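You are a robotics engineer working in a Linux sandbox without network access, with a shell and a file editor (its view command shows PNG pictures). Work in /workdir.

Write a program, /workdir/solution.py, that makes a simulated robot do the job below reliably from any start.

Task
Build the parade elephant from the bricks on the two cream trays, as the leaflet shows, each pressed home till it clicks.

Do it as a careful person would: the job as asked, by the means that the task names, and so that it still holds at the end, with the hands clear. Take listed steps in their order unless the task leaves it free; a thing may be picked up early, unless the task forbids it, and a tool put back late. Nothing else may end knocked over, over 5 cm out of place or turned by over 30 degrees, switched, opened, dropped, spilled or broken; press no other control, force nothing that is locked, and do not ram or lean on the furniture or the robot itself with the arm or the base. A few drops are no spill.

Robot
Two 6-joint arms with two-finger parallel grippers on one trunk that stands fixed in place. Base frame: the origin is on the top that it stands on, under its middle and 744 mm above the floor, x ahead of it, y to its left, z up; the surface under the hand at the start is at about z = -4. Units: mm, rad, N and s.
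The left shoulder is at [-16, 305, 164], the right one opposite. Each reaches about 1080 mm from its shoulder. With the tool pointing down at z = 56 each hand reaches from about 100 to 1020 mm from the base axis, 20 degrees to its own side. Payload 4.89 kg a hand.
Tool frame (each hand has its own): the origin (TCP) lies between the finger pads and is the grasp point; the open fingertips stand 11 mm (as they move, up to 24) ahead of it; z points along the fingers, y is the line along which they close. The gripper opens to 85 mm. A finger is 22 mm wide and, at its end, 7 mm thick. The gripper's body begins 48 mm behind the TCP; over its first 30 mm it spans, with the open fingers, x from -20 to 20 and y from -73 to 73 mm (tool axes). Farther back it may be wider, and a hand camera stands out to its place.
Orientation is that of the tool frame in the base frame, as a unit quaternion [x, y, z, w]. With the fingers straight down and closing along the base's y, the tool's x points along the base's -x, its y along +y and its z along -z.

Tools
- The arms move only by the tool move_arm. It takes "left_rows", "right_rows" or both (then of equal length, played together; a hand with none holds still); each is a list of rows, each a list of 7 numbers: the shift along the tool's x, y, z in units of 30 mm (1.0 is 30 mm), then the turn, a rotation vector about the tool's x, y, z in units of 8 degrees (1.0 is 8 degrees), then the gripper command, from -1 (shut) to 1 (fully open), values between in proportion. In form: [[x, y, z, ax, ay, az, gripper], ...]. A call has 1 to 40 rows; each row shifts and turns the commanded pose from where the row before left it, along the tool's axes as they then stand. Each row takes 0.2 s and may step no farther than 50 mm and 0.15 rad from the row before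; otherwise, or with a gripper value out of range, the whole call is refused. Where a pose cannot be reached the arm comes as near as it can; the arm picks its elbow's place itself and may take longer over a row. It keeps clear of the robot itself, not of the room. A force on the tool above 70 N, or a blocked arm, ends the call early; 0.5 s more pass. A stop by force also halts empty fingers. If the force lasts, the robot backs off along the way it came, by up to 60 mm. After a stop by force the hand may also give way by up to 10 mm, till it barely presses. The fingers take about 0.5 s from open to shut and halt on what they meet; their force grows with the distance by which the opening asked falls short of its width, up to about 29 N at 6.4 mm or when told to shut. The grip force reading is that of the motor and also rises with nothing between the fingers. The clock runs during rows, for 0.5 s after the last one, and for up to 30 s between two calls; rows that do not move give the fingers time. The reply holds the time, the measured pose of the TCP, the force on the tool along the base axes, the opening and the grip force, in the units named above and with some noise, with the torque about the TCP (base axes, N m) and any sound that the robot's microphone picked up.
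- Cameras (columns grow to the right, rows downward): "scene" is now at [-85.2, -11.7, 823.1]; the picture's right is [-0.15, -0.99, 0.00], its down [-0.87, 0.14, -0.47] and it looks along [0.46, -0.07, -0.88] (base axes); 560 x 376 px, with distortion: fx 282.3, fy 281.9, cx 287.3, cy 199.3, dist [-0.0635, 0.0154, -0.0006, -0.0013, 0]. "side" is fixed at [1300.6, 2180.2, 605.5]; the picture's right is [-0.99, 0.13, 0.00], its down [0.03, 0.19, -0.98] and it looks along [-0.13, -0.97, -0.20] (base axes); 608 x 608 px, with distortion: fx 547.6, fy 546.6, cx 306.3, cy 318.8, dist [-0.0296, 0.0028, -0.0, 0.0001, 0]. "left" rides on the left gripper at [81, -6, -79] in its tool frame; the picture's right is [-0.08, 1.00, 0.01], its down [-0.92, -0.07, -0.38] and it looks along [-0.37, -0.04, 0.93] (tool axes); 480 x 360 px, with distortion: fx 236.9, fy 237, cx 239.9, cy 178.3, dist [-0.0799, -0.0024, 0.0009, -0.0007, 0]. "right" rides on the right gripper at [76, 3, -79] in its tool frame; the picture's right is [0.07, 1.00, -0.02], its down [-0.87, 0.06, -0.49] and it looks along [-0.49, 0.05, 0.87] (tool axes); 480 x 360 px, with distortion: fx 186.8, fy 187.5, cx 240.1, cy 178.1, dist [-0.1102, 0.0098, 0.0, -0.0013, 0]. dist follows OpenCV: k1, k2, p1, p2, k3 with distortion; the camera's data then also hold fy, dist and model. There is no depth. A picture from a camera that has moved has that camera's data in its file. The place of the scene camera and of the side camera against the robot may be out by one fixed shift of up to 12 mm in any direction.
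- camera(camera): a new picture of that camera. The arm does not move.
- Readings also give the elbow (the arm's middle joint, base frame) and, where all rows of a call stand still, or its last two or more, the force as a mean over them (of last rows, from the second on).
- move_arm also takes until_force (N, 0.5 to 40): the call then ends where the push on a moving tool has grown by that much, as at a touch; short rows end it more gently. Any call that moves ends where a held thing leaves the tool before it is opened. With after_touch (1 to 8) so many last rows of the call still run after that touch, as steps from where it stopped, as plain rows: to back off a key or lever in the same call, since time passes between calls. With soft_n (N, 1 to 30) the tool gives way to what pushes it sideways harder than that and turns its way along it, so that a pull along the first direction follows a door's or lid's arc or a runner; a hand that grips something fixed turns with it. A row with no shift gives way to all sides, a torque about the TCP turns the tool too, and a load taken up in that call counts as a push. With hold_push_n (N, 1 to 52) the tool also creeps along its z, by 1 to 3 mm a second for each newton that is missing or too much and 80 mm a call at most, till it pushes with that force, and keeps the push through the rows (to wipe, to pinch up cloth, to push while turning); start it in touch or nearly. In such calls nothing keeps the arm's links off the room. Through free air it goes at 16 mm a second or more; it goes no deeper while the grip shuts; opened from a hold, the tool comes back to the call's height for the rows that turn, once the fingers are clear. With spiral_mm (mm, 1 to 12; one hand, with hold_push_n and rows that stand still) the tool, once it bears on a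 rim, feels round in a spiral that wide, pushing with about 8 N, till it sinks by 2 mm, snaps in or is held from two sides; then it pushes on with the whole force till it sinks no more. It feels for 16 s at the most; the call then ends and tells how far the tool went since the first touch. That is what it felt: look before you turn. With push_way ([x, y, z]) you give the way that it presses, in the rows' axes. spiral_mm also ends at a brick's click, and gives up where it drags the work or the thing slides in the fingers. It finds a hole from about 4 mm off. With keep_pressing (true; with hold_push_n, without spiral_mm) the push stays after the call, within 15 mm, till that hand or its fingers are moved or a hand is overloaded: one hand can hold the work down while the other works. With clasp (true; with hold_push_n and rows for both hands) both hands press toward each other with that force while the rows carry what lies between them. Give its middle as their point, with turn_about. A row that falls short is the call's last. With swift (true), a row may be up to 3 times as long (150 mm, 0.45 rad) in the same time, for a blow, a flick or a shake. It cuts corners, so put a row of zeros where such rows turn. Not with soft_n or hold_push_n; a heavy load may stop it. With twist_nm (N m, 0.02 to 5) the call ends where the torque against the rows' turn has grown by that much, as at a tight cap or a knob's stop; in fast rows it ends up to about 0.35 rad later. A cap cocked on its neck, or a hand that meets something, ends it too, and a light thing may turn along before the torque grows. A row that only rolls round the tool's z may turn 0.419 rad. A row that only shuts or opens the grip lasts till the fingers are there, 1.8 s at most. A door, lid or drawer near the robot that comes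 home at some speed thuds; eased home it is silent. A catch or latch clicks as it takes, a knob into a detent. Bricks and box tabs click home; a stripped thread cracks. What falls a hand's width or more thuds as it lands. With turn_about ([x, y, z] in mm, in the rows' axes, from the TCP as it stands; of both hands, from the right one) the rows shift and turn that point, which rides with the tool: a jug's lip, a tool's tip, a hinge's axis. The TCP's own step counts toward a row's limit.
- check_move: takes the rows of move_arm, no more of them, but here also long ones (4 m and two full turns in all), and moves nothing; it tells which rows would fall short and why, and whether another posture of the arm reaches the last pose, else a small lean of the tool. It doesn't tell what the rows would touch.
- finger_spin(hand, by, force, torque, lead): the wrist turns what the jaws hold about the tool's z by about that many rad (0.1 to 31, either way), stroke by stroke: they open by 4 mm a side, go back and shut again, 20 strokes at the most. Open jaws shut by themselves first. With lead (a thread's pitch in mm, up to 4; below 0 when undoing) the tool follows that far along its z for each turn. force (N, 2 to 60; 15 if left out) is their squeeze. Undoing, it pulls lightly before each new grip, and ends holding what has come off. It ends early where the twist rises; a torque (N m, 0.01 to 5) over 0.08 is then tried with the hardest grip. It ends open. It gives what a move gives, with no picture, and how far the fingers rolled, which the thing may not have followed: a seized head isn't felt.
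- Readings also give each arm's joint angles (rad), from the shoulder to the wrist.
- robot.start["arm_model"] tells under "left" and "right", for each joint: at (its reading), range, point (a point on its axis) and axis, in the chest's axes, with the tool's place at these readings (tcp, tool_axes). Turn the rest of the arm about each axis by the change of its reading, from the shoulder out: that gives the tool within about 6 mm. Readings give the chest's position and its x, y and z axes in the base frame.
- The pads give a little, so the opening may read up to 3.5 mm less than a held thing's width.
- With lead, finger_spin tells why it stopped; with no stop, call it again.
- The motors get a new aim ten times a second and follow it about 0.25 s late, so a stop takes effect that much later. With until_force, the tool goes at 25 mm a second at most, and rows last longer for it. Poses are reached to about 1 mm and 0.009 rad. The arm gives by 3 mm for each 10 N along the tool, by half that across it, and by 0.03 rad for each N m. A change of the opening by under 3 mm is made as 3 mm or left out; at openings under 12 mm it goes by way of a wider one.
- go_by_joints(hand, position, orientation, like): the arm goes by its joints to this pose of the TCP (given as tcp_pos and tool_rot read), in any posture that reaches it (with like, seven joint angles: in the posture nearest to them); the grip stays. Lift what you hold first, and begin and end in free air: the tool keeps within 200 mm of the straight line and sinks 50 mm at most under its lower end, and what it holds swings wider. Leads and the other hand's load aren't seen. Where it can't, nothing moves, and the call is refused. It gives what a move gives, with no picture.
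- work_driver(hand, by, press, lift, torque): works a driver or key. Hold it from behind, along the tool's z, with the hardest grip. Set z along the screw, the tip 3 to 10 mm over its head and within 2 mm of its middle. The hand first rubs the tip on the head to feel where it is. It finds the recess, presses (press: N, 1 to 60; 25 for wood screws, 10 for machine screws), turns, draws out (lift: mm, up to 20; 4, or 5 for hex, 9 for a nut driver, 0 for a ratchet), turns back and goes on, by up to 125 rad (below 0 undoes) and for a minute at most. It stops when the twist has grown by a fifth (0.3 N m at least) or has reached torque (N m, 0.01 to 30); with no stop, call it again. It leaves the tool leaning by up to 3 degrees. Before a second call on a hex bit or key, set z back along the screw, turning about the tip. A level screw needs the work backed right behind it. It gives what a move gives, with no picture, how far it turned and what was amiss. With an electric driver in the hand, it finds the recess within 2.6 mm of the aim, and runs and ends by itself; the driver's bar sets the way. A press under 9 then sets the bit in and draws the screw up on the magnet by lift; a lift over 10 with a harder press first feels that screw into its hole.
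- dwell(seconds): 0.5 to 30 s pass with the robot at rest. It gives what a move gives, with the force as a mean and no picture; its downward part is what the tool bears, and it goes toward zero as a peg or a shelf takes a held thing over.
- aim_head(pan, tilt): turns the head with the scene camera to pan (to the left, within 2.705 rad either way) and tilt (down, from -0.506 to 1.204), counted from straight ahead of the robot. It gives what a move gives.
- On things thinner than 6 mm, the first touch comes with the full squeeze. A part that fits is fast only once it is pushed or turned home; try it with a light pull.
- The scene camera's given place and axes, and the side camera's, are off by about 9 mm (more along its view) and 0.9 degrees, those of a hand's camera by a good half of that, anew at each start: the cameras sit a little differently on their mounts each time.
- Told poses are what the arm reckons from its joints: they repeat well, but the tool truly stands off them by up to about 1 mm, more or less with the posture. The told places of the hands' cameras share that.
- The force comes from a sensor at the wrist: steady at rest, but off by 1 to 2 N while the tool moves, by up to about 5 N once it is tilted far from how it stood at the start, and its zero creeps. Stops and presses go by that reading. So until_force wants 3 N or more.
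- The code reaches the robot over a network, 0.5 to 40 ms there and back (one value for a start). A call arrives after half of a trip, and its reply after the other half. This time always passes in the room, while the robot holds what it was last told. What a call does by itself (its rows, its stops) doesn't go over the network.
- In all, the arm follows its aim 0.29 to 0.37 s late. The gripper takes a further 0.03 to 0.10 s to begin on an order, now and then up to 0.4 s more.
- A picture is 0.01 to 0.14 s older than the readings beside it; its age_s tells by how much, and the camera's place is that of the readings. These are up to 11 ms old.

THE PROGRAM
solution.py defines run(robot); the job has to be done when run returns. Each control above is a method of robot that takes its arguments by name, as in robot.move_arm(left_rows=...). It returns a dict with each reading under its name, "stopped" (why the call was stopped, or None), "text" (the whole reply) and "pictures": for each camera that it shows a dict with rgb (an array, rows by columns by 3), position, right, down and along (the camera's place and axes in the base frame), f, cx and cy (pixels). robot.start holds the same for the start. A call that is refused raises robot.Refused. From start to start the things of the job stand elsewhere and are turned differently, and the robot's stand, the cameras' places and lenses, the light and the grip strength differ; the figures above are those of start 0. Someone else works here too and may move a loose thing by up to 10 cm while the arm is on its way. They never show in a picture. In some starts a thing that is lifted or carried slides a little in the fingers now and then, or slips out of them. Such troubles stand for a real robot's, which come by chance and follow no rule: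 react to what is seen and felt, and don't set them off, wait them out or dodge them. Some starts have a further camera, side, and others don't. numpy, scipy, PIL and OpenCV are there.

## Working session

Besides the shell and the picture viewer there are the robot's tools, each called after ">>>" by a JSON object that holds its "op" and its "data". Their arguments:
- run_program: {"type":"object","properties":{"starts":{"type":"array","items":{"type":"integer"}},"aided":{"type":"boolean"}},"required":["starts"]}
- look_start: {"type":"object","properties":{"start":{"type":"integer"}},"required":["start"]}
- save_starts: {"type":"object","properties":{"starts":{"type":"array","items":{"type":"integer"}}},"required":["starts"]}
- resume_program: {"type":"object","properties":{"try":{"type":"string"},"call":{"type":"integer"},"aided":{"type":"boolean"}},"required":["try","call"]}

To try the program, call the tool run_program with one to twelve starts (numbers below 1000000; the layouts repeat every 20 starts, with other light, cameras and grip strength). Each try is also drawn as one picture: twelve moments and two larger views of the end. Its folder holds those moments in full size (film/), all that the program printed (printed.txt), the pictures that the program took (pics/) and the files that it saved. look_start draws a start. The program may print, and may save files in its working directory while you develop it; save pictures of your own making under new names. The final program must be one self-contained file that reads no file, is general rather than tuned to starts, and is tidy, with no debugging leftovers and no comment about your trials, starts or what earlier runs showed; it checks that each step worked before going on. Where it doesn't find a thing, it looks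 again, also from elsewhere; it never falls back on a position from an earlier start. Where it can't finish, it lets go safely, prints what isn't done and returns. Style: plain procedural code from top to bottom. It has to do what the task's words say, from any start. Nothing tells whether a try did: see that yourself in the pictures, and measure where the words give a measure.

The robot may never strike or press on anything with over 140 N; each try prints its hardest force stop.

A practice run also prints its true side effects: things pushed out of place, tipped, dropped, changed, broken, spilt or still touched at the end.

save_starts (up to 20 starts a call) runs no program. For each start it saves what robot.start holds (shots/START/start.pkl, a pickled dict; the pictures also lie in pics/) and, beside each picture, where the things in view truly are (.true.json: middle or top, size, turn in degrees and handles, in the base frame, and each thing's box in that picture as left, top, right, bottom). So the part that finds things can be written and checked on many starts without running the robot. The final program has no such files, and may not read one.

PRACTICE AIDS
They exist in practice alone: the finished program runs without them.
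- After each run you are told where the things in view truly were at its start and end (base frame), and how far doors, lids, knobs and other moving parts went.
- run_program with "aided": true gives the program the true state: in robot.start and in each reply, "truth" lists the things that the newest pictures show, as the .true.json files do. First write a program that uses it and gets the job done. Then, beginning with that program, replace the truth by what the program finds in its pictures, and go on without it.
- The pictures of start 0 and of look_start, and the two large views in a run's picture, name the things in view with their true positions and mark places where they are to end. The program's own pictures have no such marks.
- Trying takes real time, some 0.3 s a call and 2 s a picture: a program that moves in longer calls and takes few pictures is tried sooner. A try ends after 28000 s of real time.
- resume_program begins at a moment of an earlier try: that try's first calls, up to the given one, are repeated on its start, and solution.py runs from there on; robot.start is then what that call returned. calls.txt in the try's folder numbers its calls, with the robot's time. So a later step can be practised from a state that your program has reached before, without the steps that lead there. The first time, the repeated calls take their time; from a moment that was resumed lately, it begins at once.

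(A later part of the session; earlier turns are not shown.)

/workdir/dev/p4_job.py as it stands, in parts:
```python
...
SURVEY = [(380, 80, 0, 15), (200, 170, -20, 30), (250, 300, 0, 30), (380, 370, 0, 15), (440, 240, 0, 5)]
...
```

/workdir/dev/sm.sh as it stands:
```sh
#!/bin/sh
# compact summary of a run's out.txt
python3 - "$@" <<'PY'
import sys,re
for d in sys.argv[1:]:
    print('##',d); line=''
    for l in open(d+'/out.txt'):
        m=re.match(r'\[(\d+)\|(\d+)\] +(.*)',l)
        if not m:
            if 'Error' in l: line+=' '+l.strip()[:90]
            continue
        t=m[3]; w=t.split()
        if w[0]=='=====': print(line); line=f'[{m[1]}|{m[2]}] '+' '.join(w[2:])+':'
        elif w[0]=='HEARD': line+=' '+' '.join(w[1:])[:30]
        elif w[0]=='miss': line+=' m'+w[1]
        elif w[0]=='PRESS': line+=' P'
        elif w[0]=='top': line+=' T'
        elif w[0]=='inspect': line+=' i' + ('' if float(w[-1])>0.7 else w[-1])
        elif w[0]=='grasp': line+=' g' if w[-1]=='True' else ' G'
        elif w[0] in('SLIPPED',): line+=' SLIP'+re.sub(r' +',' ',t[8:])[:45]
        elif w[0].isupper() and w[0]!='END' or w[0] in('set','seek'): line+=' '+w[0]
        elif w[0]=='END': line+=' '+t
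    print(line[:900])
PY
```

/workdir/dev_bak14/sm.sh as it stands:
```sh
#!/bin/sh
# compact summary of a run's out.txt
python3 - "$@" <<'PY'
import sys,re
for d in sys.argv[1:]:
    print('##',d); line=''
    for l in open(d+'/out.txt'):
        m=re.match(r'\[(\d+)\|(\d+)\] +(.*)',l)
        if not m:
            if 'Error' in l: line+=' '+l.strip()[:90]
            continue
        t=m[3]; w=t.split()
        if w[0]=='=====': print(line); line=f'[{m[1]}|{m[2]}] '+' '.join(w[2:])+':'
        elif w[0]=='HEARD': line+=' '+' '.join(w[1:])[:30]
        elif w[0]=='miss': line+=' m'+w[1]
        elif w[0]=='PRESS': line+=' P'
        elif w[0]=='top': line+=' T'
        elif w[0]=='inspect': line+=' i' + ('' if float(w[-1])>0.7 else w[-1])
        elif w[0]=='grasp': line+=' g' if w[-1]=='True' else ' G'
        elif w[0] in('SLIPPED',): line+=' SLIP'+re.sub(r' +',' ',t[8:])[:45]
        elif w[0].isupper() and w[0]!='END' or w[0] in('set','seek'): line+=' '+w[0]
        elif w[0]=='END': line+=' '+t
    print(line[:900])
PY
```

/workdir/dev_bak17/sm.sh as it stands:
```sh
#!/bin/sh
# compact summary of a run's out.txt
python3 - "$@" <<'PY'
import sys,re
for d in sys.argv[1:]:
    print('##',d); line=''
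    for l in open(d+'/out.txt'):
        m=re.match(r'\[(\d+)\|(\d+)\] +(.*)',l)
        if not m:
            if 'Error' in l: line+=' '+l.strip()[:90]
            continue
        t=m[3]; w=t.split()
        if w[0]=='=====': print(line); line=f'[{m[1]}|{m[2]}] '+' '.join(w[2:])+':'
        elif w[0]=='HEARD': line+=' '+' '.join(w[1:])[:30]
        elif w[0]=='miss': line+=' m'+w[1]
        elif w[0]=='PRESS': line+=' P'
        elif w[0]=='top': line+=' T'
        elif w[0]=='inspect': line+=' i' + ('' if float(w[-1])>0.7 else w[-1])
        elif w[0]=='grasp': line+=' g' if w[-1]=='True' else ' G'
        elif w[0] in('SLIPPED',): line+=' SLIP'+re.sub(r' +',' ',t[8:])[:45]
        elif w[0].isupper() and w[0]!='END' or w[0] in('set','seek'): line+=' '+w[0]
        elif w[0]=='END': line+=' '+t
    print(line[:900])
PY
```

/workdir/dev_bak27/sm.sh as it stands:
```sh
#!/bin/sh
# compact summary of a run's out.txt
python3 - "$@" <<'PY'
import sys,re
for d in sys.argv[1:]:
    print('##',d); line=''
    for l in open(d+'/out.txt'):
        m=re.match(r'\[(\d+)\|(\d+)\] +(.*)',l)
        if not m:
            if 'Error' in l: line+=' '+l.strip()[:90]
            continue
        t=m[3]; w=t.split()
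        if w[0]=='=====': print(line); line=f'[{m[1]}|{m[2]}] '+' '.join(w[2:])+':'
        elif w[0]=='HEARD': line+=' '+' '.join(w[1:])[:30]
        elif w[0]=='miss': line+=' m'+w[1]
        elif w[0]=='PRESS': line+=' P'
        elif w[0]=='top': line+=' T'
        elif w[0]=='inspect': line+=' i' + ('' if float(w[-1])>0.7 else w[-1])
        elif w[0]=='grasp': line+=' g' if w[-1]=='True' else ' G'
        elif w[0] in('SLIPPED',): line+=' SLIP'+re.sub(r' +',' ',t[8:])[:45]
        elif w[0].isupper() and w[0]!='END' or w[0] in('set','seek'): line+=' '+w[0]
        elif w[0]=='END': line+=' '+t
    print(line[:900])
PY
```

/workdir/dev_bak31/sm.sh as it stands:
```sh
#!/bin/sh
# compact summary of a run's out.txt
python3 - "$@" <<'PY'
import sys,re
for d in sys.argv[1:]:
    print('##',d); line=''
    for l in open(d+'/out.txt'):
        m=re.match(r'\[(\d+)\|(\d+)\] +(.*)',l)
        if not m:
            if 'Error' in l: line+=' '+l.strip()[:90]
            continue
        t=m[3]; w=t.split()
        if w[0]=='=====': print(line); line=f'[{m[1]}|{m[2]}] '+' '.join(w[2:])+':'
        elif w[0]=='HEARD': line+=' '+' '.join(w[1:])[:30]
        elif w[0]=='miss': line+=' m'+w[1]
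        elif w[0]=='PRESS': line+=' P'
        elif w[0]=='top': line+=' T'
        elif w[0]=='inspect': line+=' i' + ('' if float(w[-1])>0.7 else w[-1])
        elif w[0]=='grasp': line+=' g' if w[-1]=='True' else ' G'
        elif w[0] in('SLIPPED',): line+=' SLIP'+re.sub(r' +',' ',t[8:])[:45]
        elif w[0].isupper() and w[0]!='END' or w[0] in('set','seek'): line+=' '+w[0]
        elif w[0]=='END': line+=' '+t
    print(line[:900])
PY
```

>>> {"op": "run_program", "data": {"starts": [42,45,47,48,50,51,53,54,56,57,58,59], "aided": true}}

```text
start 42: the program ran to its end; ended at 942 s after 671 calls; force stops 0; side effects: none; picture: runs/032_start42/film.png
truly, at the start (base frame, mm): green base plate middle [422.0, -17.0, 2.0], turned -31.0 degrees; grey two-by-two brick middle [268.0, -277.0, 13.0], turned 92.0 degrees; grey two-by-two brick middle [341.0, -343.0, 13.0], turned 155.0 degrees; grey two-by-two brick middle [378.0, -284.0, 13.0], turned 160.0 degrees; grey two-by-two brick middle [454.0, 180.0, 13.0], turned 42.0 degrees; grey two-by-two brick middle [325.0, 195.0, 13.0], turned 64.0 degrees; grey two-by-two brick middle [480.0, 141.0, 13.0], turned -139.0 degrees; grey two-by-six brick middle [344.0, -204.0, 13.0], turned 87.0 degrees; grey two-by-two brick middle [231.0, 250.0, 9.0], turned 153.0 degrees; red two-by-four brick middle [492.0, 308.0, 13.0], turned -112.0 degrees; grey two-by-two sloped brick middle [228.0, -183.0, 13.0], turned 170.0 degrees; grey two-by-four brick middle [393.0, -215.0, 13.0], turned -92.0 degrees; pink two-by-two sloped brick middle [444.0, 368.0, 13.0], turned 148.0 degrees; pink two-by-two sloped brick middle [381.0, 187.0, 13.0], turned -94.0 degrees; grey two-by-two sloped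 brick middle [204.0, -281.0, 13.0], turned 172.0 degrees; yellow two-by-two brick middle [527.0, 268.0, 13.0], turned 142.0 degrees
truly, at the end (base frame, mm): green base plate middle [418.0, -11.0, 2.0], turned -30.0 degrees; grey two-by-two brick middle [363.0, 21.0, 34.0], turned 60.0 degrees; grey two-by-two brick middle [460.0, -35.0, 34.0], turned 150.0 degrees; grey two-by-two brick middle [363.0, 21.0, 15.0], turned 60.0 degrees; grey two-by-two brick middle [405.0, -3.0, 15.0], turned -30.0 degrees; grey two-by-two brick middle [405.0, -3.0, 34.0], turned 60.0 degrees; grey two-by-two brick middle [460.0, -35.0, 15.0], turned -120.0 degrees; grey two-by-six brick middle [432.0, -19.0, 53.0], turned -30.0 degrees; grey two-by-two brick middle [363.0, 21.0, 53.0], turned 150.0 degrees; red two-by-four brick middle [432.0, -19.0, 73.0], turned 60.0 degrees; grey two-by-two sloped brick middle [363.0, 21.0, 92.0], turned 150.0 degrees; grey two-by-four brick middle [377.0, 13.0, 73.0], turned 150.0 degrees; pink two-by-two sloped brick middle [399.0, 19.0, 92.0], turned 60.0 degrees; pink two-by-two sloped brick middle [383.0, -9.0, 92.0], turned -120.0 degrees; grey two-by-two sloped brick middle [460.0, -35.0, 73.0], turned -30.0 degrees; yellow two-by-two brick middle [432.0, -19.0, 92.0], turned 150.0 degrees
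The elephant is built.

start 45: the program ran to its end; ended at 1021 s after 609 calls; force stops 0; side effects: none; picture: runs/032_start45/film.png
truly, at the start (base frame, mm): green base plate middle [332.0, -113.0, -1.0], turned 105.0 degrees; grey two-by-two brick middle [243.0, 280.0, 9.0], turned 19.0 degrees; grey two-by-two brick middle [451.0, -444.0, 9.0], turned -116.0 degrees; grey two-by-two brick middle [250.0, -257.0, 9.0], turned -1.0 degrees; grey two-by-two brick middle [365.0, 175.0, 9.0], turned -108.0 degrees; grey two-by-two brick middle [444.0, -277.0, 9.0], turned -22.0 degrees; grey two-by-two brick middle [446.0, 244.0, 9.0], turned 127.0 degrees; grey two-by-six brick middle [378.0, -278.0, 9.0], turned -89.0 degrees; grey two-by-two brick middle [101.0, 111.0, 5.0], turned -137.0 degrees; red two-by-four brick middle [436.0, 181.0, 9.0], turned 141.0 degrees; grey two-by-two sloped brick middle [334.0, -449.0, 9.0], turned -136.0 degrees; grey two-by-four brick middle [293.0, -288.0, 9.0], turned -129.0 degrees; pink two-by-two sloped brick middle [227.0, 219.0, 9.0], turned -96.0 degrees; pink two-by-two sloped brick middle [299.0, 83.0, 9.0], turned 94.0 degrees; grey two-by-two sloped brick middle [347.0, 118.0, 9.0], turned 71.0 degrees; yellow two-by-two brick middle [248.0, -381.0, 9.0], turned 5.0 degrees
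truly, at the end (base frame, mm): green base plate middle [336.0, -114.0, -1.0], turned 104.0 degrees; grey two-by-two brick middle [333.0, -98.0, 31.0], turned 14.0 degrees; grey two-by-two brick middle [348.0, -160.0, 11.0], turned 14.0 degrees; grey two-by-two brick middle [348.0, -160.0, 31.0], turned 14.0 degrees; grey two-by-two brick middle [321.0, -52.0, 11.0], turned -166.0 degrees; grey two-by-two brick middle [321.0, -52.0, 50.0], turned 104.0 degrees; grey two-by-two brick middle [333.0, -98.0, 11.0], turned 14.0 degrees; grey two-by-six brick middle [341.0, -129.0, 50.0], turned 104.0 degrees; grey two-by-two brick middle [321.0, -52.0, 31.0], turned -166.0 degrees; red two-by-four brick middle [341.0, -129.0, 69.0], turned -166.0 degrees; grey two-by-two sloped brick middle [321.0, -52.0, 88.0], turned 104.0 degrees; grey two-by-four brick middle [325.0, -67.0, 69.0], turned -76.0 degrees; pink two-by-two sloped brick middle [313.0, -87.0, 88.0], turned -166.0 degrees; pink two-by-two sloped brick middle [344.0, -79.0, 88.0], turned 14.0 degrees; grey two-by-two sloped brick middle [348.0, -160.0, 69.0], turned -76.0 degrees; yellow two-by-two brick middle [341.0, -129.0, 88.0], turned 104.0 degrees
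The elephant is built.

start 47: the program ran to its end; ended at 921 s after 618 calls; force stops 0; side effects: none; picture: runs/032_start47/film.png
truly, at the start (base frame, mm): green base plate middle [230.0, -61.0, 5.0], turned 5.0 degrees; grey two-by-two brick middle [289.0, -395.0, 16.0], turned -4.0 degrees; grey two-by-two brick middle [212.0, -291.0, 16.0], turned 30.0 degrees; grey two-by-two brick middle [449.0, 180.0, 16.0], turned 168.0 degrees; grey two-by-two brick middle [239.0, -420.0, 16.0], turned 103.0 degrees; grey two-by-two brick middle [352.0, -390.0, 16.0], turned 88.0 degrees; grey two-by-two brick middle [314.0, 255.0, 16.0], turned -52.0 degrees; grey two-by-six brick middle [366.0, -269.0, 16.0], turned -137.0 degrees; grey two-by-two brick middle [109.0, 173.0, 12.0], turned 47.0 degrees; red two-by-four brick middle [281.0, -221.0, 16.0], turned 95.0 degrees; grey two-by-two sloped brick middle [247.0, 248.0, 16.0], turned -20.0 degrees; grey two-by-four brick middle [361.0, 307.0, 16.0], turned -122.0 degrees; pink two-by-two sloped brick middle [427.0, 272.0, 16.0], turned 144.0 degrees; pink two-by-two sloped brick middle [426.0, 352.0, 16.0], turned 35.0 degrees; grey two-by-two sloped brick middle [237.0, 140.0, 16.0], turned -90.0 degrees; yellow two-by-two brick middle [222.0, -349.0, 16.0], turned -91.0 degrees
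truly, at the end (base frame, mm): green base plate middle [233.0, -58.0, 5.0], turned 2.0 degrees; grey two-by-two brick middle [297.0, -55.0, 18.0], turned 2.0 degrees; grey two-by-two brick middle [297.0, -55.0, 37.0], turned 2.0 degrees; grey two-by-two brick middle [185.0, -60.0, 18.0], turned -178.0 degrees; grey two-by-two brick middle [185.0, -60.0, 37.0], turned 92.0 degrees; grey two-by-two brick middle [249.0, -57.0, 18.0], turned 92.0 degrees; grey two-by-two brick middle [249.0, -57.0, 37.0], turned -88.0 degrees; grey two-by-six brick middle [217.0, -58.0, 57.0], turned -178.0 degrees; grey two-by-two brick middle [297.0, -55.0, 57.0], turned 92.0 degrees; red two-by-four brick middle [217.0, -58.0, 76.0], turned -88.0 degrees; grey two-by-two sloped brick middle [185.0, -60.0, 76.0], turned -178.0 degrees; grey two-by-four brick middle [281.0, -56.0, 76.0], turned -178.0 degrees; pink two-by-two sloped brick middle [265.0, -40.0, 95.0], turned 92.0 degrees; pink two-by-two sloped brick middle [266.0, -72.0, 95.0], turned -88.0 degrees; grey two-by-two sloped brick middle [297.0, -55.0, 95.0], turned 2.0 degrees; yellow two-by-two brick middle [217.0, -58.0, 95.0], turned 92.0 degrees
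The elephant is built.

start 48: the program ran to its end; ended at 950 s after 572 calls; force stops 0; side effects: none; picture: runs/032_start48/film.png
truly, at the start (base frame, mm): green base plate middle [438.0, -3.0, 3.0], turned -73.0 degrees; grey two-by-two brick middle [298.0, 347.0, 14.0], turned 9.0 degrees; grey two-by-two brick middle [218.0, -241.0, 14.0], turned -144.0 degrees; grey two-by-two brick middle [222.0, -175.0, 14.0], turned 94.0 degrees; grey two-by-two brick middle [496.0, 275.0, 14.0], turned -61.0 degrees; grey two-by-two brick middle [411.0, -193.0, 14.0], turned 131.0 degrees; grey two-by-two brick middle [371.0, 280.0, 14.0], turned -31.0 degrees; grey two-by-six brick middle [359.0, -195.0, 14.0], turned 85.0 degrees; grey two-by-two brick middle [196.0, 156.0, 10.0], turned 146.0 degrees; red two-by-four brick middle [462.0, 214.0, 14.0], turned -114.0 degrees; grey two-by-two sloped brick middle [394.0, 188.0, 14.0], turned -147.0 degrees; grey two-by-four brick middle [289.0, -180.0, 14.0], turned -61.0 degrees; pink two-by-two sloped brick middle [364.0, -290.0, 14.0], turned -32.0 degrees; pink two-by-two sloped brick middle [429.0, 322.0, 14.0], turned 117.0 degrees; grey two-by-two sloped brick middle [488.0, 363.0, 14.0], turned -106.0 degrees; yellow two-by-two brick middle [420.0, -299.0, 14.0], turned -83.0 degrees
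truly, at the end (base frame, mm): green base plate middle [436.0, -4.0, 3.0], turned -72.0 degrees; grey two-by-two brick middle [450.0, -50.0, 35.0], turned -72.0 degrees; grey two-by-two brick middle [416.0, 57.0, 35.0], turned -72.0 degrees; grey two-by-two brick middle [431.0, 11.0, 35.0], turned -162.0 degrees; grey two-by-two brick middle [450.0, -50.0, 16.0], turned -162.0 degrees; grey two-by-two brick middle [431.0, 11.0, 16.0], turned -162.0 degrees; grey two-by-two brick middle [416.0, 57.0, 16.0], turned -72.0 degrees; grey two-by-six brick middle [441.0, -19.0, 54.0], turned 108.0 degrees; grey two-by-two brick middle [416.0, 57.0, 54.0], turned 108.0 degrees; red two-by-four brick middle [441.0, -19.0, 74.0], turned -162.0 degrees; grey two-by-two sloped brick middle [416.0, 57.0, 93.0], turned 108.0 degrees; grey two-by-four brick middle [421.0, 42.0, 74.0], turned 108.0 degrees; pink two-by-two sloped brick middle [411.0, 22.0, 93.0], turned -162.0 degrees; pink two-by-two sloped brick middle [441.0, 31.0, 93.0], turned 18.0 degrees; grey two-by-two sloped brick middle [450.0, -50.0, 74.0], turned -72.0 degrees; yellow two-by-two brick middle [441.0, -19.0, 93.0], turned 18.0 degrees
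The elephant is built.

start 50: the program ran to its end; ended at 954 s after 583 calls; force stops 0; side effects: none; picture: runs/032_start50/film.png
truly, at the start (base frame, mm): green base plate middle [391.0, -33.0, -3.0], turned -164.0 degrees; grey two-by-two brick middle [298.0, 279.0, 7.0], turned -130.0 degrees; grey two-by-two brick middle [434.0, -168.0, 7.0], turned 11.0 degrees; grey two-by-two brick middle [283.0, -207.0, 7.0], turned 27.0 degrees; grey two-by-two brick middle [390.0, 238.0, 7.0], turned -161.0 degrees; grey two-by-two brick middle [488.0, -173.0, 7.0], turned -85.0 degrees; grey two-by-two brick middle [359.0, -337.0, 7.0], turned -76.0 degrees; grey two-by-six brick middle [434.0, -342.0, 7.0], turned 36.0 degrees; grey two-by-two brick middle [153.0, 115.0, 3.0], turned -135.0 degrees; red two-by-four brick middle [430.0, 295.0, 7.0], turned 19.0 degrees; grey two-by-two sloped brick middle [434.0, 159.0, 7.0], turned 66.0 degrees; grey two-by-four brick middle [360.0, -186.0, 7.0], turned 111.0 degrees; pink two-by-two sloped brick middle [499.0, -246.0, 7.0], turned -173.0 degrees; pink two-by-two sloped brick middle [355.0, 195.0, 7.0], turned 139.0 degrees; grey two-by-two sloped brick middle [472.0, 243.0, 7.0], turned 128.0 degrees; yellow two-by-two brick middle [263.0, 330.0, 7.0], turned 60.0 degrees
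truly, at the end (base frame, mm): green base plate middle [394.0, -35.0, -3.0], turned -166.0 degrees; grey two-by-two brick middle [410.0, -31.0, 29.0], turned -76.0 degrees; grey two-by-two brick middle [409.0, -31.0, 10.0], turned 14.0 degrees; grey two-by-two brick middle [456.0, -19.0, 29.0], turned 14.0 degrees; grey two-by-two brick middle [456.0, -19.0, 10.0], turned -166.0 degrees; grey two-by-two brick middle [347.0, -47.0, 10.0], turned -76.0 degrees; grey two-by-two brick middle [348.0, -47.0, 29.0], turned -76.0 degrees; grey two-by-six brick middle [379.0, -39.0, 48.0], turned 14.0 degrees; grey two-by-two brick middle [456.0, -19.0, 48.0], turned -76.0 degrees; red two-by-four brick middle [379.0, -39.0, 67.0], turned -76.0 degrees; grey two-by-two sloped brick middle [456.0, -19.0, 87.0], turned 15.0 degrees; grey two-by-four brick middle [441.0, -23.0, 67.0], turned -166.0 degrees; pink two-by-two sloped brick middle [429.0, -42.0, 87.0], turned -76.0 degrees; pink two-by-two sloped brick middle [421.0, -11.0, 87.0], turned 104.0 degrees; grey two-by-two sloped brick middle [348.0, -47.0, 67.0], turned -166.0 degrees; yellow two-by-two brick middle [379.0, -39.0, 87.0], turned 104.0 degrees
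The elephant is built.

start 51: the program ran to its end; ended at 922 s after 635 calls; force stops 0; side effects: none; picture: runs/032_start51/film.png
truly, at the start (base frame, mm): green base plate middle [303.0, -45.0, -3.0], turned -168.0 degrees; grey two-by-two brick middle [245.0, 129.0, 7.0], turned 155.0 degrees; grey two-by-two brick middle [389.0, 295.0, 7.0], turned 61.0 degrees; grey two-by-two brick middle [415.0, -273.0, 7.0], turned -43.0 degrees; grey two-by-two brick middle [414.0, 167.0, 7.0], turned 36.0 degrees; grey two-by-two brick middle [463.0, 304.0, 7.0], turned -122.0 degrees; grey two-by-two brick middle [361.0, 344.0, 7.0], turned -80.0 degrees; grey two-by-six brick middle [360.0, -212.0, 7.0], turned 73.0 degrees; grey two-by-two brick middle [160.0, 201.0, 3.0], turned -75.0 degrees; red two-by-four brick middle [300.0, -289.0, 7.0], turned -96.0 degrees; grey two-by-two sloped brick middle [235.0, -189.0, 7.0], turned 118.0 degrees; grey two-by-four brick middle [345.0, 256.0, 7.0], turned -62.0 degrees; pink two-by-two sloped brick middle [474.0, 145.0, 7.0], turned 4.0 degrees; pink two-by-two sloped brick middle [325.0, -362.0, 7.0], turned -60.0 degrees; grey two-by-two sloped brick middle [217.0, -305.0, 7.0], turned 169.0 degrees; yellow two-by-two brick middle [295.0, -167.0, 7.0], turned -97.0 degrees
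truly, at the end (base frame, mm): green base plate middle [311.0, -48.0, -3.0], turned -169.0 degrees; grey two-by-two brick middle [373.0, -36.0, 29.0], turned -169.0 degrees; grey two-by-two brick middle [326.0, -45.0, 9.0], turned 101.0 degrees; grey two-by-two brick middle [264.0, -57.0, 29.0], turned 11.0 degrees; grey two-by-two brick middle [326.0, -45.0, 29.0], turned 11.0 degrees; grey two-by-two brick middle [264.0, -57.0, 9.0], turned -79.0 degrees; grey two-by-two brick middle [373.0, -36.0, 9.0], turned 11.0 degrees; grey two-by-six brick middle [295.0, -51.0, 48.0], turned 11.0 degrees; grey two-by-two brick middle [374.0, -36.0, 48.0], turned -79.0 degrees; red two-by-four brick middle [295.0, -51.0, 67.0], turned -79.0 degrees; grey two-by-two sloped brick middle [264.0, -57.0, 67.0], turned -169.0 degrees; grey two-by-four brick middle [358.0, -39.0, 67.0], turned 11.0 degrees; pink two-by-two sloped brick middle [345.0, -58.0, 86.0], turned -79.0 degrees; pink two-by-two sloped brick middle [339.0, -26.0, 86.0], turned 101.0 degrees; grey two-by-two sloped brick middle [374.0, -36.0, 86.0], turned 11.0 degrees; yellow two-by-two brick middle [295.0, -51.0, 86.0], turned -79.0 degrees
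The elephant is built.

start 53: the program ran to its end; ended at 1143 s after 651 calls; force stops 0; side effects: none; picture: runs/032_start53/film.png
truly, at the start (base frame, mm): green base plate middle [344.0, -1.0, -1.0], turned -69.0 degrees; grey two-by-two brick middle [265.0, 179.0, 9.0], turned 165.0 degrees; grey two-by-two brick middle [250.0, 318.0, 9.0], turned -135.0 degrees; grey two-by-two brick middle [184.0, -275.0, 9.0], turned 102.0 degrees; grey two-by-two brick middle [324.0, 133.0, 9.0], turned 92.0 degrees; grey two-by-two brick middle [236.0, -371.0, 9.0], turned -117.0 degrees; grey two-by-two brick middle [193.0, 335.0, 9.0], turned -16.0 degrees; grey two-by-six brick middle [317.0, -200.0, 9.0], turned 87.0 degrees; grey two-by-two brick middle [89.0, 197.0, 5.0], turned -50.0 degrees; red two-by-four brick middle [327.0, 328.0, 9.0], turned 14.0 degrees; grey two-by-two sloped brick middle [369.0, -207.0, 9.0], turned 170.0 degrees; grey two-by-four brick middle [267.0, -170.0, 9.0], turned 86.0 degrees; pink two-by-two sloped brick middle [265.0, -254.0, 9.0], turned 141.0 degrees; pink two-by-two sloped brick middle [379.0, 176.0, 9.0], turned -167.0 degrees; grey two-by-two sloped brick middle [277.0, -343.0, 9.0], turned -135.0 degrees; yellow two-by-two brick middle [392.0, 228.0, 9.0], turned 91.0 degrees
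truly, at the end (base frame, mm): green base plate middle [347.0, -2.0, -1.0], turned -67.0 degrees; grey two-by-two brick middle [340.0, 12.0, 12.0], turned 113.0 degrees; grey two-by-two brick middle [366.0, -46.0, 31.0], turned -157.0 degrees; grey two-by-two brick middle [321.0, 56.0, 31.0], turned 23.0 degrees; grey two-by-two brick middle [366.0, -46.0, 12.0], turned 113.0 degrees; grey two-by-two brick middle [321.0, 56.0, 12.0], turned 113.0 degrees; grey two-by-two brick middle [340.0, 12.0, 31.0], turned -66.0 degrees; grey two-by-six brick middle [353.0, -17.0, 50.0], turned 113.0 degrees; grey two-by-two brick middle [321.0, 56.0, 50.0], turned -157.0 degrees; red two-by-four brick middle [353.0, -17.0, 69.0], turned 23.0 degrees; grey two-by-two sloped brick middle [366.0, -46.0, 70.0], turned -66.0 degrees; grey two-by-four brick middle [328.0, 42.0, 69.0], turned 113.0 degrees; pink two-by-two sloped brick middle [319.0, 21.0, 89.0], turned -157.0 degrees; pink two-by-two sloped brick middle [349.0, 33.0, 89.0], turned 23.0 degrees; grey two-by-two sloped brick middle [321.0, 56.0, 89.0], turned 114.0 degrees; yellow two-by-two brick middle [353.0, -17.0, 89.0], turned 24.0 degrees
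The elephant is built.

start 54: the program ran to its end; ended at 1066 s after 621 calls; force stops 0; side effects: none; picture: runs/032_start54/film.png
truly, at the start (base frame, mm): green base plate middle [390.0, -33.0, 4.0], turned -122.0 degrees; grey two-by-two brick middle [268.0, -412.0, 15.0], turned 115.0 degrees; grey two-by-two brick middle [314.0, -391.0, 15.0], turned -155.0 degrees; grey two-by-two brick middle [211.0, 167.0, 15.0], turned -23.0 degrees; grey two-by-two brick middle [376.0, 277.0, 15.0], turned -94.0 degrees; grey two-by-two brick middle [352.0, 209.0, 15.0], turned 133.0 degrees; grey two-by-two brick middle [399.0, -344.0, 15.0], turned -117.0 degrees; grey two-by-six brick middle [423.0, -231.0, 15.0], turned -124.0 degrees; grey two-by-two brick middle [271.0, 292.0, 15.0], turned 136.0 degrees; red two-by-four brick middle [328.0, 326.0, 15.0], turned 145.0 degrees; grey two-by-two sloped brick middle [366.0, -213.0, 15.0], turned -171.0 degrees; grey two-by-four brick middle [309.0, -207.0, 15.0], turned 96.0 degrees; pink two-by-two sloped brick middle [320.0, 167.0, 15.0], turned -8.0 degrees; pink two-by-two sloped brick middle [233.0, -274.0, 15.0], turned -158.0 degrees; grey two-by-two sloped brick middle [255.0, 364.0, 15.0], turned -178.0 degrees; yellow two-by-two brick middle [186.0, 241.0, 15.0], turned 109.0 degrees
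truly, at the end (base frame, mm): green base plate middle [396.0, -31.0, 4.0], turned -126.0 degrees; grey two-by-two brick middle [405.0, -18.0, 36.0], turned 144.0 degrees; grey two-by-two brick middle [368.0, -70.0, 36.0], turned -126.0 degrees; grey two-by-two brick middle [434.0, 20.0, 55.0], turned 54.0 degrees; grey two-by-two brick middle [405.0, -18.0, 17.0], turned 144.0 degrees; grey two-by-two brick middle [434.0, 20.0, 17.0], turned -36.0 degrees; grey two-by-two brick middle [367.0, -70.0, 17.0], turned -36.0 degrees; grey two-by-six brick middle [386.0, -44.0, 55.0], turned -126.0 degrees; grey two-by-two brick middle [434.0, 20.0, 36.0], turned 54.0 degrees; red two-by-four brick middle [387.0, -44.0, 75.0], turned 144.0 degrees; grey two-by-two sloped brick middle [434.0, 20.0, 94.0], turned 54.0 degrees; grey two-by-four brick middle [424.0, 7.0, 75.0], turned -126.0 degrees; pink two-by-two sloped brick middle [428.0, -15.0, 94.0], turned -36.0 degrees; pink two-by-two sloped brick middle [402.0, 4.0, 94.0], turned 144.0 degrees; grey two-by-two sloped brick middle [368.0, -70.0, 75.0], turned -126.0 degrees; yellow two-by-two brick middle [387.0, -44.0, 94.0], turned -37.0 degrees
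The elephant is built.

start 56: the program ran to its end; ended at 900 s after 562 calls; force stops 0; side effects: none; picture: runs/032_start56/film.png
truly, at the start (base frame, mm): green base plate middle [280.0, -58.0, -4.0], turned -55.0 degrees; grey two-by-two brick middle [280.0, 120.0, 6.0], turned -94.0 degrees; grey two-by-two brick middle [365.0, 110.0, 6.0], turned 81.0 degrees; grey two-by-two brick middle [388.0, -306.0, 6.0], turned -98.0 degrees; grey two-by-two brick middle [217.0, 285.0, 6.0], turned 177.0 degrees; grey two-by-two brick middle [300.0, -437.0, 6.0], turned -125.0 degrees; grey two-by-two brick middle [364.0, -427.0, 6.0], turned -18.0 degrees; grey two-by-six brick middle [422.0, -237.0, 6.0], turned -52.0 degrees; grey two-by-two brick middle [96.0, 105.0, 2.0], turned -134.0 degrees; red two-by-four brick middle [339.0, -230.0, 6.0], turned 97.0 degrees; grey two-by-two sloped brick middle [310.0, 241.0, 6.0], turned 132.0 degrees; grey two-by-four brick middle [378.0, 232.0, 6.0], turned -124.0 degrees; pink two-by-two sloped brick middle [335.0, 312.0, 6.0], turned 96.0 degrees; pink two-by-two sloped brick middle [278.0, -254.0, 6.0], turned 137.0 degrees; grey two-by-two sloped brick middle [414.0, -424.0, 6.0], turned 91.0 degrees; yellow two-by-two brick middle [257.0, 236.0, 6.0], turned 35.0 degrees
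truly, at the end (base frame, mm): green base plate middle [282.0, -57.0, -4.0], turned -55.0 degrees; grey two-by-two brick middle [273.0, -44.0, 28.0], turned -145.0 degrees; grey two-by-two brick middle [309.0, -96.0, 28.0], turned -55.0 degrees; grey two-by-two brick middle [245.0, -4.0, 9.0], turned 35.0 degrees; grey two-by-two brick middle [245.0, -4.0, 28.0], turned 125.0 degrees; grey two-by-two brick middle [273.0, -44.0, 9.0], turned -55.0 degrees; grey two-by-two brick middle [309.0, -96.0, 9.0], turned -55.0 degrees; grey two-by-six brick middle [291.0, -70.0, 47.0], turned 125.0 degrees; grey two-by-two brick middle [245.0, -4.0, 47.0], turned -145.0 degrees; red two-by-four brick middle [291.0, -70.0, 66.0], turned -145.0 degrees; grey two-by-two sloped brick middle [245.0, -4.0, 86.0], turned 125.0 degrees; grey two-by-four brick middle [254.0, -17.0, 66.0], turned 125.0 degrees; pink two-by-two sloped brick middle [277.0, -21.0, 86.0], turned 35.0 degrees; pink two-by-two sloped brick middle [251.0, -40.0, 86.0], turned -145.0 degrees; grey two-by-two sloped brick middle [309.0, -96.0, 66.0], turned -55.0 degrees; yellow two-by-two brick middle [291.0, -70.0, 86.0], turned -55.0 degrees
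The elephant is built.

start 57: the program ran to its end; ended at 1019 s after 612 calls; force stops 0; side effects: none; picture: runs/032_start57/film.png
truly, at the start (base frame, mm): green base plate middle [281.0, 21.0, -1.0], turned -104.0 degrees; grey two-by-two brick middle [411.0, 252.0, 10.0], turned 3.0 degrees; grey two-by-two brick middle [276.0, -360.0, 10.0], turned 152.0 degrees; grey two-by-two brick middle [377.0, -258.0, 10.0], turned 171.0 degrees; grey two-by-two brick middle [246.0, 391.0, 10.0], turned -160.0 degrees; grey two-by-two brick middle [266.0, -282.0, 10.0], turned -4.0 degrees; grey two-by-two brick middle [411.0, 408.0, 10.0], turned 119.0 degrees; grey two-by-six brick middle [412.0, -172.0, 10.0], turned 28.0 degrees; grey two-by-two brick middle [51.0, 168.0, 6.0], turned -6.0 degrees; red two-by-four brick middle [359.0, 319.0, 10.0], turned -83.0 degrees; grey two-by-two sloped brick middle [254.0, 237.0, 10.0], turned -148.0 degrees; grey two-by-four brick middle [384.0, -343.0, 10.0], turned 6.0 degrees; pink two-by-two sloped brick middle [282.0, 307.0, 10.0], turned -103.0 degrees; pink two-by-two sloped brick middle [244.0, -201.0, 10.0], turned 85.0 degrees; grey two-by-two sloped brick middle [306.0, -194.0, 10.0], turned 159.0 degrees; yellow two-by-two brick middle [414.0, 350.0, 10.0], turned -94.0 degrees
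truly, at the end (base frame, mm): green base plate middle [284.0, 22.0, -1.0], turned -104.0 degrees; grey two-by-two brick middle [273.0, -24.0, 12.0], turned -104.0 degrees; grey two-by-two brick middle [273.0, -24.0, 31.0], turned 166.0 degrees; grey two-by-two brick middle [299.0, 85.0, 12.0], turned -104.0 degrees; grey two-by-two brick middle [299.0, 85.0, 31.0], turned -14.0 degrees; grey two-by-two brick middle [288.0, 38.0, 31.0], turned 76.0 degrees; grey two-by-two brick middle [288.0, 38.0, 12.0], turned -14.0 degrees; grey two-by-six brick middle [280.0, 7.0, 50.0], turned 76.0 degrees; grey two-by-two brick middle [299.0, 85.0, 50.0], turned -104.0 degrees; red two-by-four brick middle [280.0, 7.0, 70.0], turned -14.0 degrees; grey two-by-two sloped brick middle [299.0, 85.0, 89.0], turned 76.0 degrees; grey two-by-four brick middle [295.0, 69.0, 70.0], turned 77.0 degrees; pink two-by-two sloped brick middle [307.0, 50.0, 89.0], turned -14.0 degrees; pink two-by-two sloped brick middle [276.0, 57.0, 89.0], turned 166.0 degrees; grey two-by-two sloped brick middle [273.0, -24.0, 70.0], turned -104.0 degrees; yellow two-by-two brick middle [281.0, 7.0, 89.0], turned 166.0 degrees
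The elephant is built.

start 58: the program ran to its end; ended at 1104 s after 918 calls; force stops 0; side effects: none; picture: runs/032_start58/film.png
truly, at the start (base frame, mm): green base plate middle [270.0, -9.0, 3.0], turned 139.0 degrees; grey two-by-two brick middle [315.0, 147.0, 13.0], turned -158.0 degrees; grey two-by-two brick middle [198.0, -197.0, 13.0], turned 85.0 degrees; grey two-by-two brick middle [283.0, -398.0, 13.0], turned 154.0 degrees; grey two-by-two brick middle [230.0, 160.0, 13.0], turned -16.0 degrees; grey two-by-two brick middle [176.0, -381.0, 13.0], turned -41.0 degrees; grey two-by-two brick middle [388.0, -177.0, 13.0], turned -10.0 degrees; grey two-by-six brick middle [306.0, -198.0, 13.0], turned 86.0 degrees; grey two-by-two brick middle [54.0, 166.0, 9.0], turned 24.0 degrees; red two-by-four brick middle [341.0, 355.0, 13.0], turned 78.0 degrees; grey two-by-two sloped brick middle [394.0, 321.0, 13.0], turned 26.0 degrees; grey two-by-four brick middle [357.0, -337.0, 13.0], turned 21.0 degrees; pink two-by-two sloped brick middle [240.0, 297.0, 13.0], turned -72.0 degrees; pink two-by-two sloped brick middle [399.0, 146.0, 13.0], turned -138.0 degrees; grey two-by-two sloped brick middle [178.0, -284.0, 13.0], turned 150.0 degrees; yellow two-by-two brick middle [260.0, 360.0, 13.0], turned -99.0 degrees
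truly, at the end (base frame, mm): green base plate middle [270.0, -7.0, 3.0], turned 141.0 degrees; grey two-by-two brick middle [258.0, 4.0, 16.0], turned -129.0 degrees; grey two-by-two brick middle [307.0, -37.0, 35.0], turned 51.0 degrees; grey two-by-two brick middle [221.0, 34.0, 54.0], turned -129.0 degrees; grey two-by-two brick middle [220.0, 34.0, 16.0], turned -39.0 degrees; grey two-by-two brick middle [258.0, 4.0, 35.0], turned -129.0 degrees; grey two-by-two brick middle [307.0, -37.0, 16.0], turned -129.0 degrees; grey two-by-six brick middle [282.0, -17.0, 54.0], turned -39.0 degrees; grey two-by-two brick middle [221.0, 34.0, 35.0], turned -39.0 degrees; red two-by-four brick middle [282.0, -17.0, 73.0], turned -129.0 degrees; grey two-by-two sloped brick middle [307.0, -37.0, 73.0], turned -39.0 degrees; grey two-by-four brick middle [233.0, 24.0, 73.0], turned 141.0 degrees; pink two-by-two sloped brick middle [235.0, 1.0, 92.0], turned -129.0 degrees; pink two-by-two sloped brick middle [255.0, 26.0, 92.0], turned 51.0 degrees; grey two-by-two sloped brick middle [221.0, 34.0, 92.0], turned 141.0 degrees; yellow two-by-two brick middle [282.0, -17.0, 92.0], turned -129.0 degrees
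The elephant is built.

start 59: the program ran to its end; ended at 1026 s after 633 calls; force stops 0; side effects: none; picture: runs/032_start59/film.png
truly, at the start (base frame, mm): green base plate middle [285.0, -109.0, 4.0], turned 78.0 degrees; grey two-by-two brick middle [266.0, -467.0, 15.0], turned -147.0 degrees; grey two-by-two brick middle [481.0, 129.0, 15.0], turned -112.0 degrees; grey two-by-two brick middle [187.0, -470.0, 15.0], turned 104.0 degrees; grey two-by-two brick middle [374.0, 43.0, 15.0], turned -26.0 degrees; grey two-by-two brick middle [401.0, -337.0, 15.0], turned -98.0 degrees; grey two-by-two brick middle [264.0, 242.0, 15.0], turned -104.0 degrees; grey two-by-six brick middle [341.0, -316.0, 15.0], turned 96.0 degrees; grey two-by-two brick middle [100.0, 104.0, 11.0], turned 50.0 degrees; red two-by-four brick middle [263.0, -311.0, 15.0], turned -120.0 degrees; grey two-by-two sloped brick middle [345.0, 99.0, 15.0], turned 42.0 degrees; grey two-by-four brick middle [459.0, 222.0, 15.0], turned 62.0 degrees; pink two-by-two sloped brick middle [330.0, 195.0, 15.0], turned 24.0 degrees; pink two-by-two sloped brick middle [341.0, -439.0, 15.0], turned 91.0 degrees; grey two-by-two sloped brick middle [192.0, -418.0, 15.0], turned -150.0 degrees; yellow two-by-two brick middle [460.0, 65.0, 15.0], turned -66.0 degrees
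truly, at the end (base frame, mm): green base plate middle [286.0, -111.0, 4.0], turned 79.0 degrees; grey two-by-two brick middle [276.0, -158.0, 36.0], turned -101.0 degrees; grey two-by-two brick middle [276.0, -158.0, 17.0], turned 169.0 degrees; grey two-by-two brick middle [298.0, -48.0, 36.0], turned -101.0 degrees; grey two-by-two brick middle [298.0, -48.0, 17.0], turned -101.0 degrees; grey two-by-two brick middle [289.0, -95.0, 17.0], turned -11.0 degrees; grey two-by-two brick middle [289.0, -95.0, 36.0], turned 169.0 degrees; grey two-by-six brick middle [283.0, -126.0, 55.0], turned -101.0 degrees; grey two-by-two brick middle [298.0, -48.0, 55.0], turned -11.0 degrees; red two-by-four brick middle [283.0, -126.0, 75.0], turned 169.0 degrees; grey two-by-two sloped brick middle [277.0, -158.0, 75.0], turned -101.0 degrees; grey two-by-four brick middle [295.0, -64.0, 75.0], turned -101.0 degrees; pink two-by-two sloped brick middle [277.0, -76.0, 94.0], turned 169.0 degrees; pink two-by-two sloped brick middle [308.0, -82.0, 94.0], turned -11.0 degrees; grey two-by-two sloped brick middle [299.0, -48.0, 94.0], turned 79.0 degrees; yellow two-by-two brick middle [283.0, -126.0, 94.0], turned 169.0 degrees
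The elephant is built.
```

```bash
cd /workdir; cat > dev/odd.sh <<'EOF'
#!/bin/sh
# only the unusual lines of sm.sh
/workdir/dev/sm.sh "$@" | sed 's/FALLEN/F/g; s/SURVEY/S/g' | grep -vE "^\[[0-9|]+\] [a-z0-9 -]+: (i |F )+(G set i )?g (m[0-9.]+ ){1,3}(P )?click P( seek END.*)?$" | grep -v "^ seek seek S$"
EOF
dev/odd.sh runs/032_* | cut -c1-260
```

```text
## runs/032_start42
[24|84] grey 2x2 -3 0 0: i g m1.28 m1.12 m1.67 m1.05 click P
[40|164] grey 2x2 -3 0 1: i g m0.36 P P m0.10 P P m0.61 P click P
[75|425] grey slope -3 0 3: i G set i g m1.19 m1.14 m1.36 m1.17 click P
[88|499] pink slope 2 1 4: i g m0.87 m0.71 P P m0.67 click P
[95|530] yellow 2x2 -1 0 4: i g m0.82 m0.27 P P m1.01 m0.77 P click P
## runs/032_start45
[32|132] grey 2x2 4 0 0: i g NOT i g m1.58 m0.94 click P
[50|234] grey 2x2 4 0 1: i g m0.45 P P m0.63 P P m0.68 P P m1.37 m0.87 click P
[61|277] grey 2x2 4 0 2: i0.38 F i0.40 S i g m0.53 click P
[98|460] pink slope 2 1 4: i g SLIP[-0.01 -0.28 4.35 0.01 2.13 -0.19] 0.55 m0.67 P P P click P
[119|577] red plate 2 0 5: i g m0.28 P P click P seek END time 1020.90 cpu 126.33
## runs/032_start47
[103|577] red plate 2 0 5: i g m0.91 m0.74 P P m0.85 pop click, click P seek END time 920.70 cpu 99.89
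## runs/032_start48
[47|209] grey 2x2 4 0 1: i g SLIP[-0.54 -0.32 3.78 -0.02 -3.97 0.26] 0.73 m0.57 P P m0.85 m0.78 P P click P
[54|246] grey 2x2 4 0 2: i g m0.31 P P m0.55 click P
[85|422] yellow 2x2 -1 0 4: i g NOT i0.30 F i0.29 S i g m0.64 click P
## runs/032_start50
 seek seek seek S
[52|238] grey 2x2 4 0 2: i0.32 F i0.36 S i G set i g m0.20 click P
[70|317] grey 2x6 -1 0 2: i g SLIP[ 0.35 0.41 4.23 0. -0.55 0.14] 0.70 m0.45 click P
## runs/032_start51
[29|109] grey 2x2 1 0 0: i g SLIP[-0.42 0.11 5.06 0. -0.31 0. ] 0.66 m0.09 P P m0.37 P P m0.62 P click P
[69|396] grey 2x4 3 0 3: i g m0.75 P P m0.59 P click P
[80|454] pink slope 2 -1 4: i g click P
[92|526] grey slope 4 0 4: i F i G set i0.66 F i0.66 g m0.39 click P
## runs/032_start53
[47|220] grey 2x2 1 0 1: i0.67 F i0.70 G set i g m0.33 click P
[62|319] grey 2x2 4 0 2: i0.69 F i0.70 G set i g SLIP[ 0.77 0.55 2.37 0.02 0.42 -0.33] 0.76 m0.48 P P m0.30 click P
[88|467] pink slope 2 -1 4: i g m1.54 m1.38 m1.21 m1.30 click P
[114|612] red plate 2 0 5: i0.68 F i g m0.29 click P seek seek seek END time 1142.80 cpu 225.55
## runs/032_start54
[34|138] grey 2x2 4 0 0: i g m1.49 m0.68 P P m0.27 P P m0.42 P P m0.68 click P
[50|208] grey 2x2 1 0 1: i G set i g SLIP[-0.09 -0.17 2.72 0.01 -0.1 -0.35] 0.69 m0.59 click P
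[56|245] grey 2x2 4 0 1: i g m2.00 m1.01 m0.32 P P m0.64 click P
## runs/032_start56
## runs/032_start57
[24|84] grey 2x2 -3 0 0: i g m0.52 P P m0.21 click P
[64|310] red 2x4 -1 0 3: i g m0.85 m0.42 P P m0.47 click P
[71|343] grey 2x4 3 0 3: i g m0.52 P P m0.75 click P
[82|398] pink slope 2 -1 4: i g m0.78 P P m0.56 click P
[92|453] yellow 2x2 -1 0 4: i g m0.73 P P m0.72 P P m0.77 P click P
[105|515] orange plate -1 0 5: i g m1.07 m0.49 P P m0.65 P P m0.33 P P m0.30 P P m0.29 P P m1.02 m1.01 m0.27 P click P
## runs/032_start58
[30|114] grey 2x2 1 0 0: i g m0.73 P P m0.94 m0.17 click P
[37|147] grey 2x2 4 0 0: i G NOT i g m0.64 click P
[47|204] grey 2x2 1 0 1: i G set i g SLIP[ 0.04 0.13 2.43 -0.01 -0.59 0.33] 0.71 m0.30 click P
[59|279] grey 2x2 4 0 2: i0.41 F i0.53 S i g m0.05 P P m0.56 P P m0.54 click P
[79|355] grey 2x6 -1 0 2: i g SLIP[ 0.01 0.37 3.18 0.01 -1.01 0.27] 0.69 m0.60 P click P
[83|378] red 2x4 -1 0 3: i g SLIP[-0.05 -0.36 3.34 0. -1.29 0.42] 0.71 m0.96 m0.62 P click P
[88|406] grey 2x4 3 0 3: i g m0.75 P P click P
[92|432] grey slope -3 0 3: i F i g m1.45 m1.50 pop click P P P P T click T
[99|476] pink slope 2 -1 4: i g m0.17 P P m0.82 m0.77 click P
## runs/032_start59
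[24|84] grey 2x2 -3 0 0: i g SLIP[ 0.37 0.44 1.99 0.02 -0.45 -0.27] 0.76 m0.54 click P
[63|318] red 2x4 -1 0 3: i G set i g SLIP[-0.89 0.61 5.49 -0. -1.69 0.21] 0.81 m0.26 P P m0.55 click P
[71|361] grey 2x4 3 0 3: i0.24 F i0.16 S i g m0.23 click P
```

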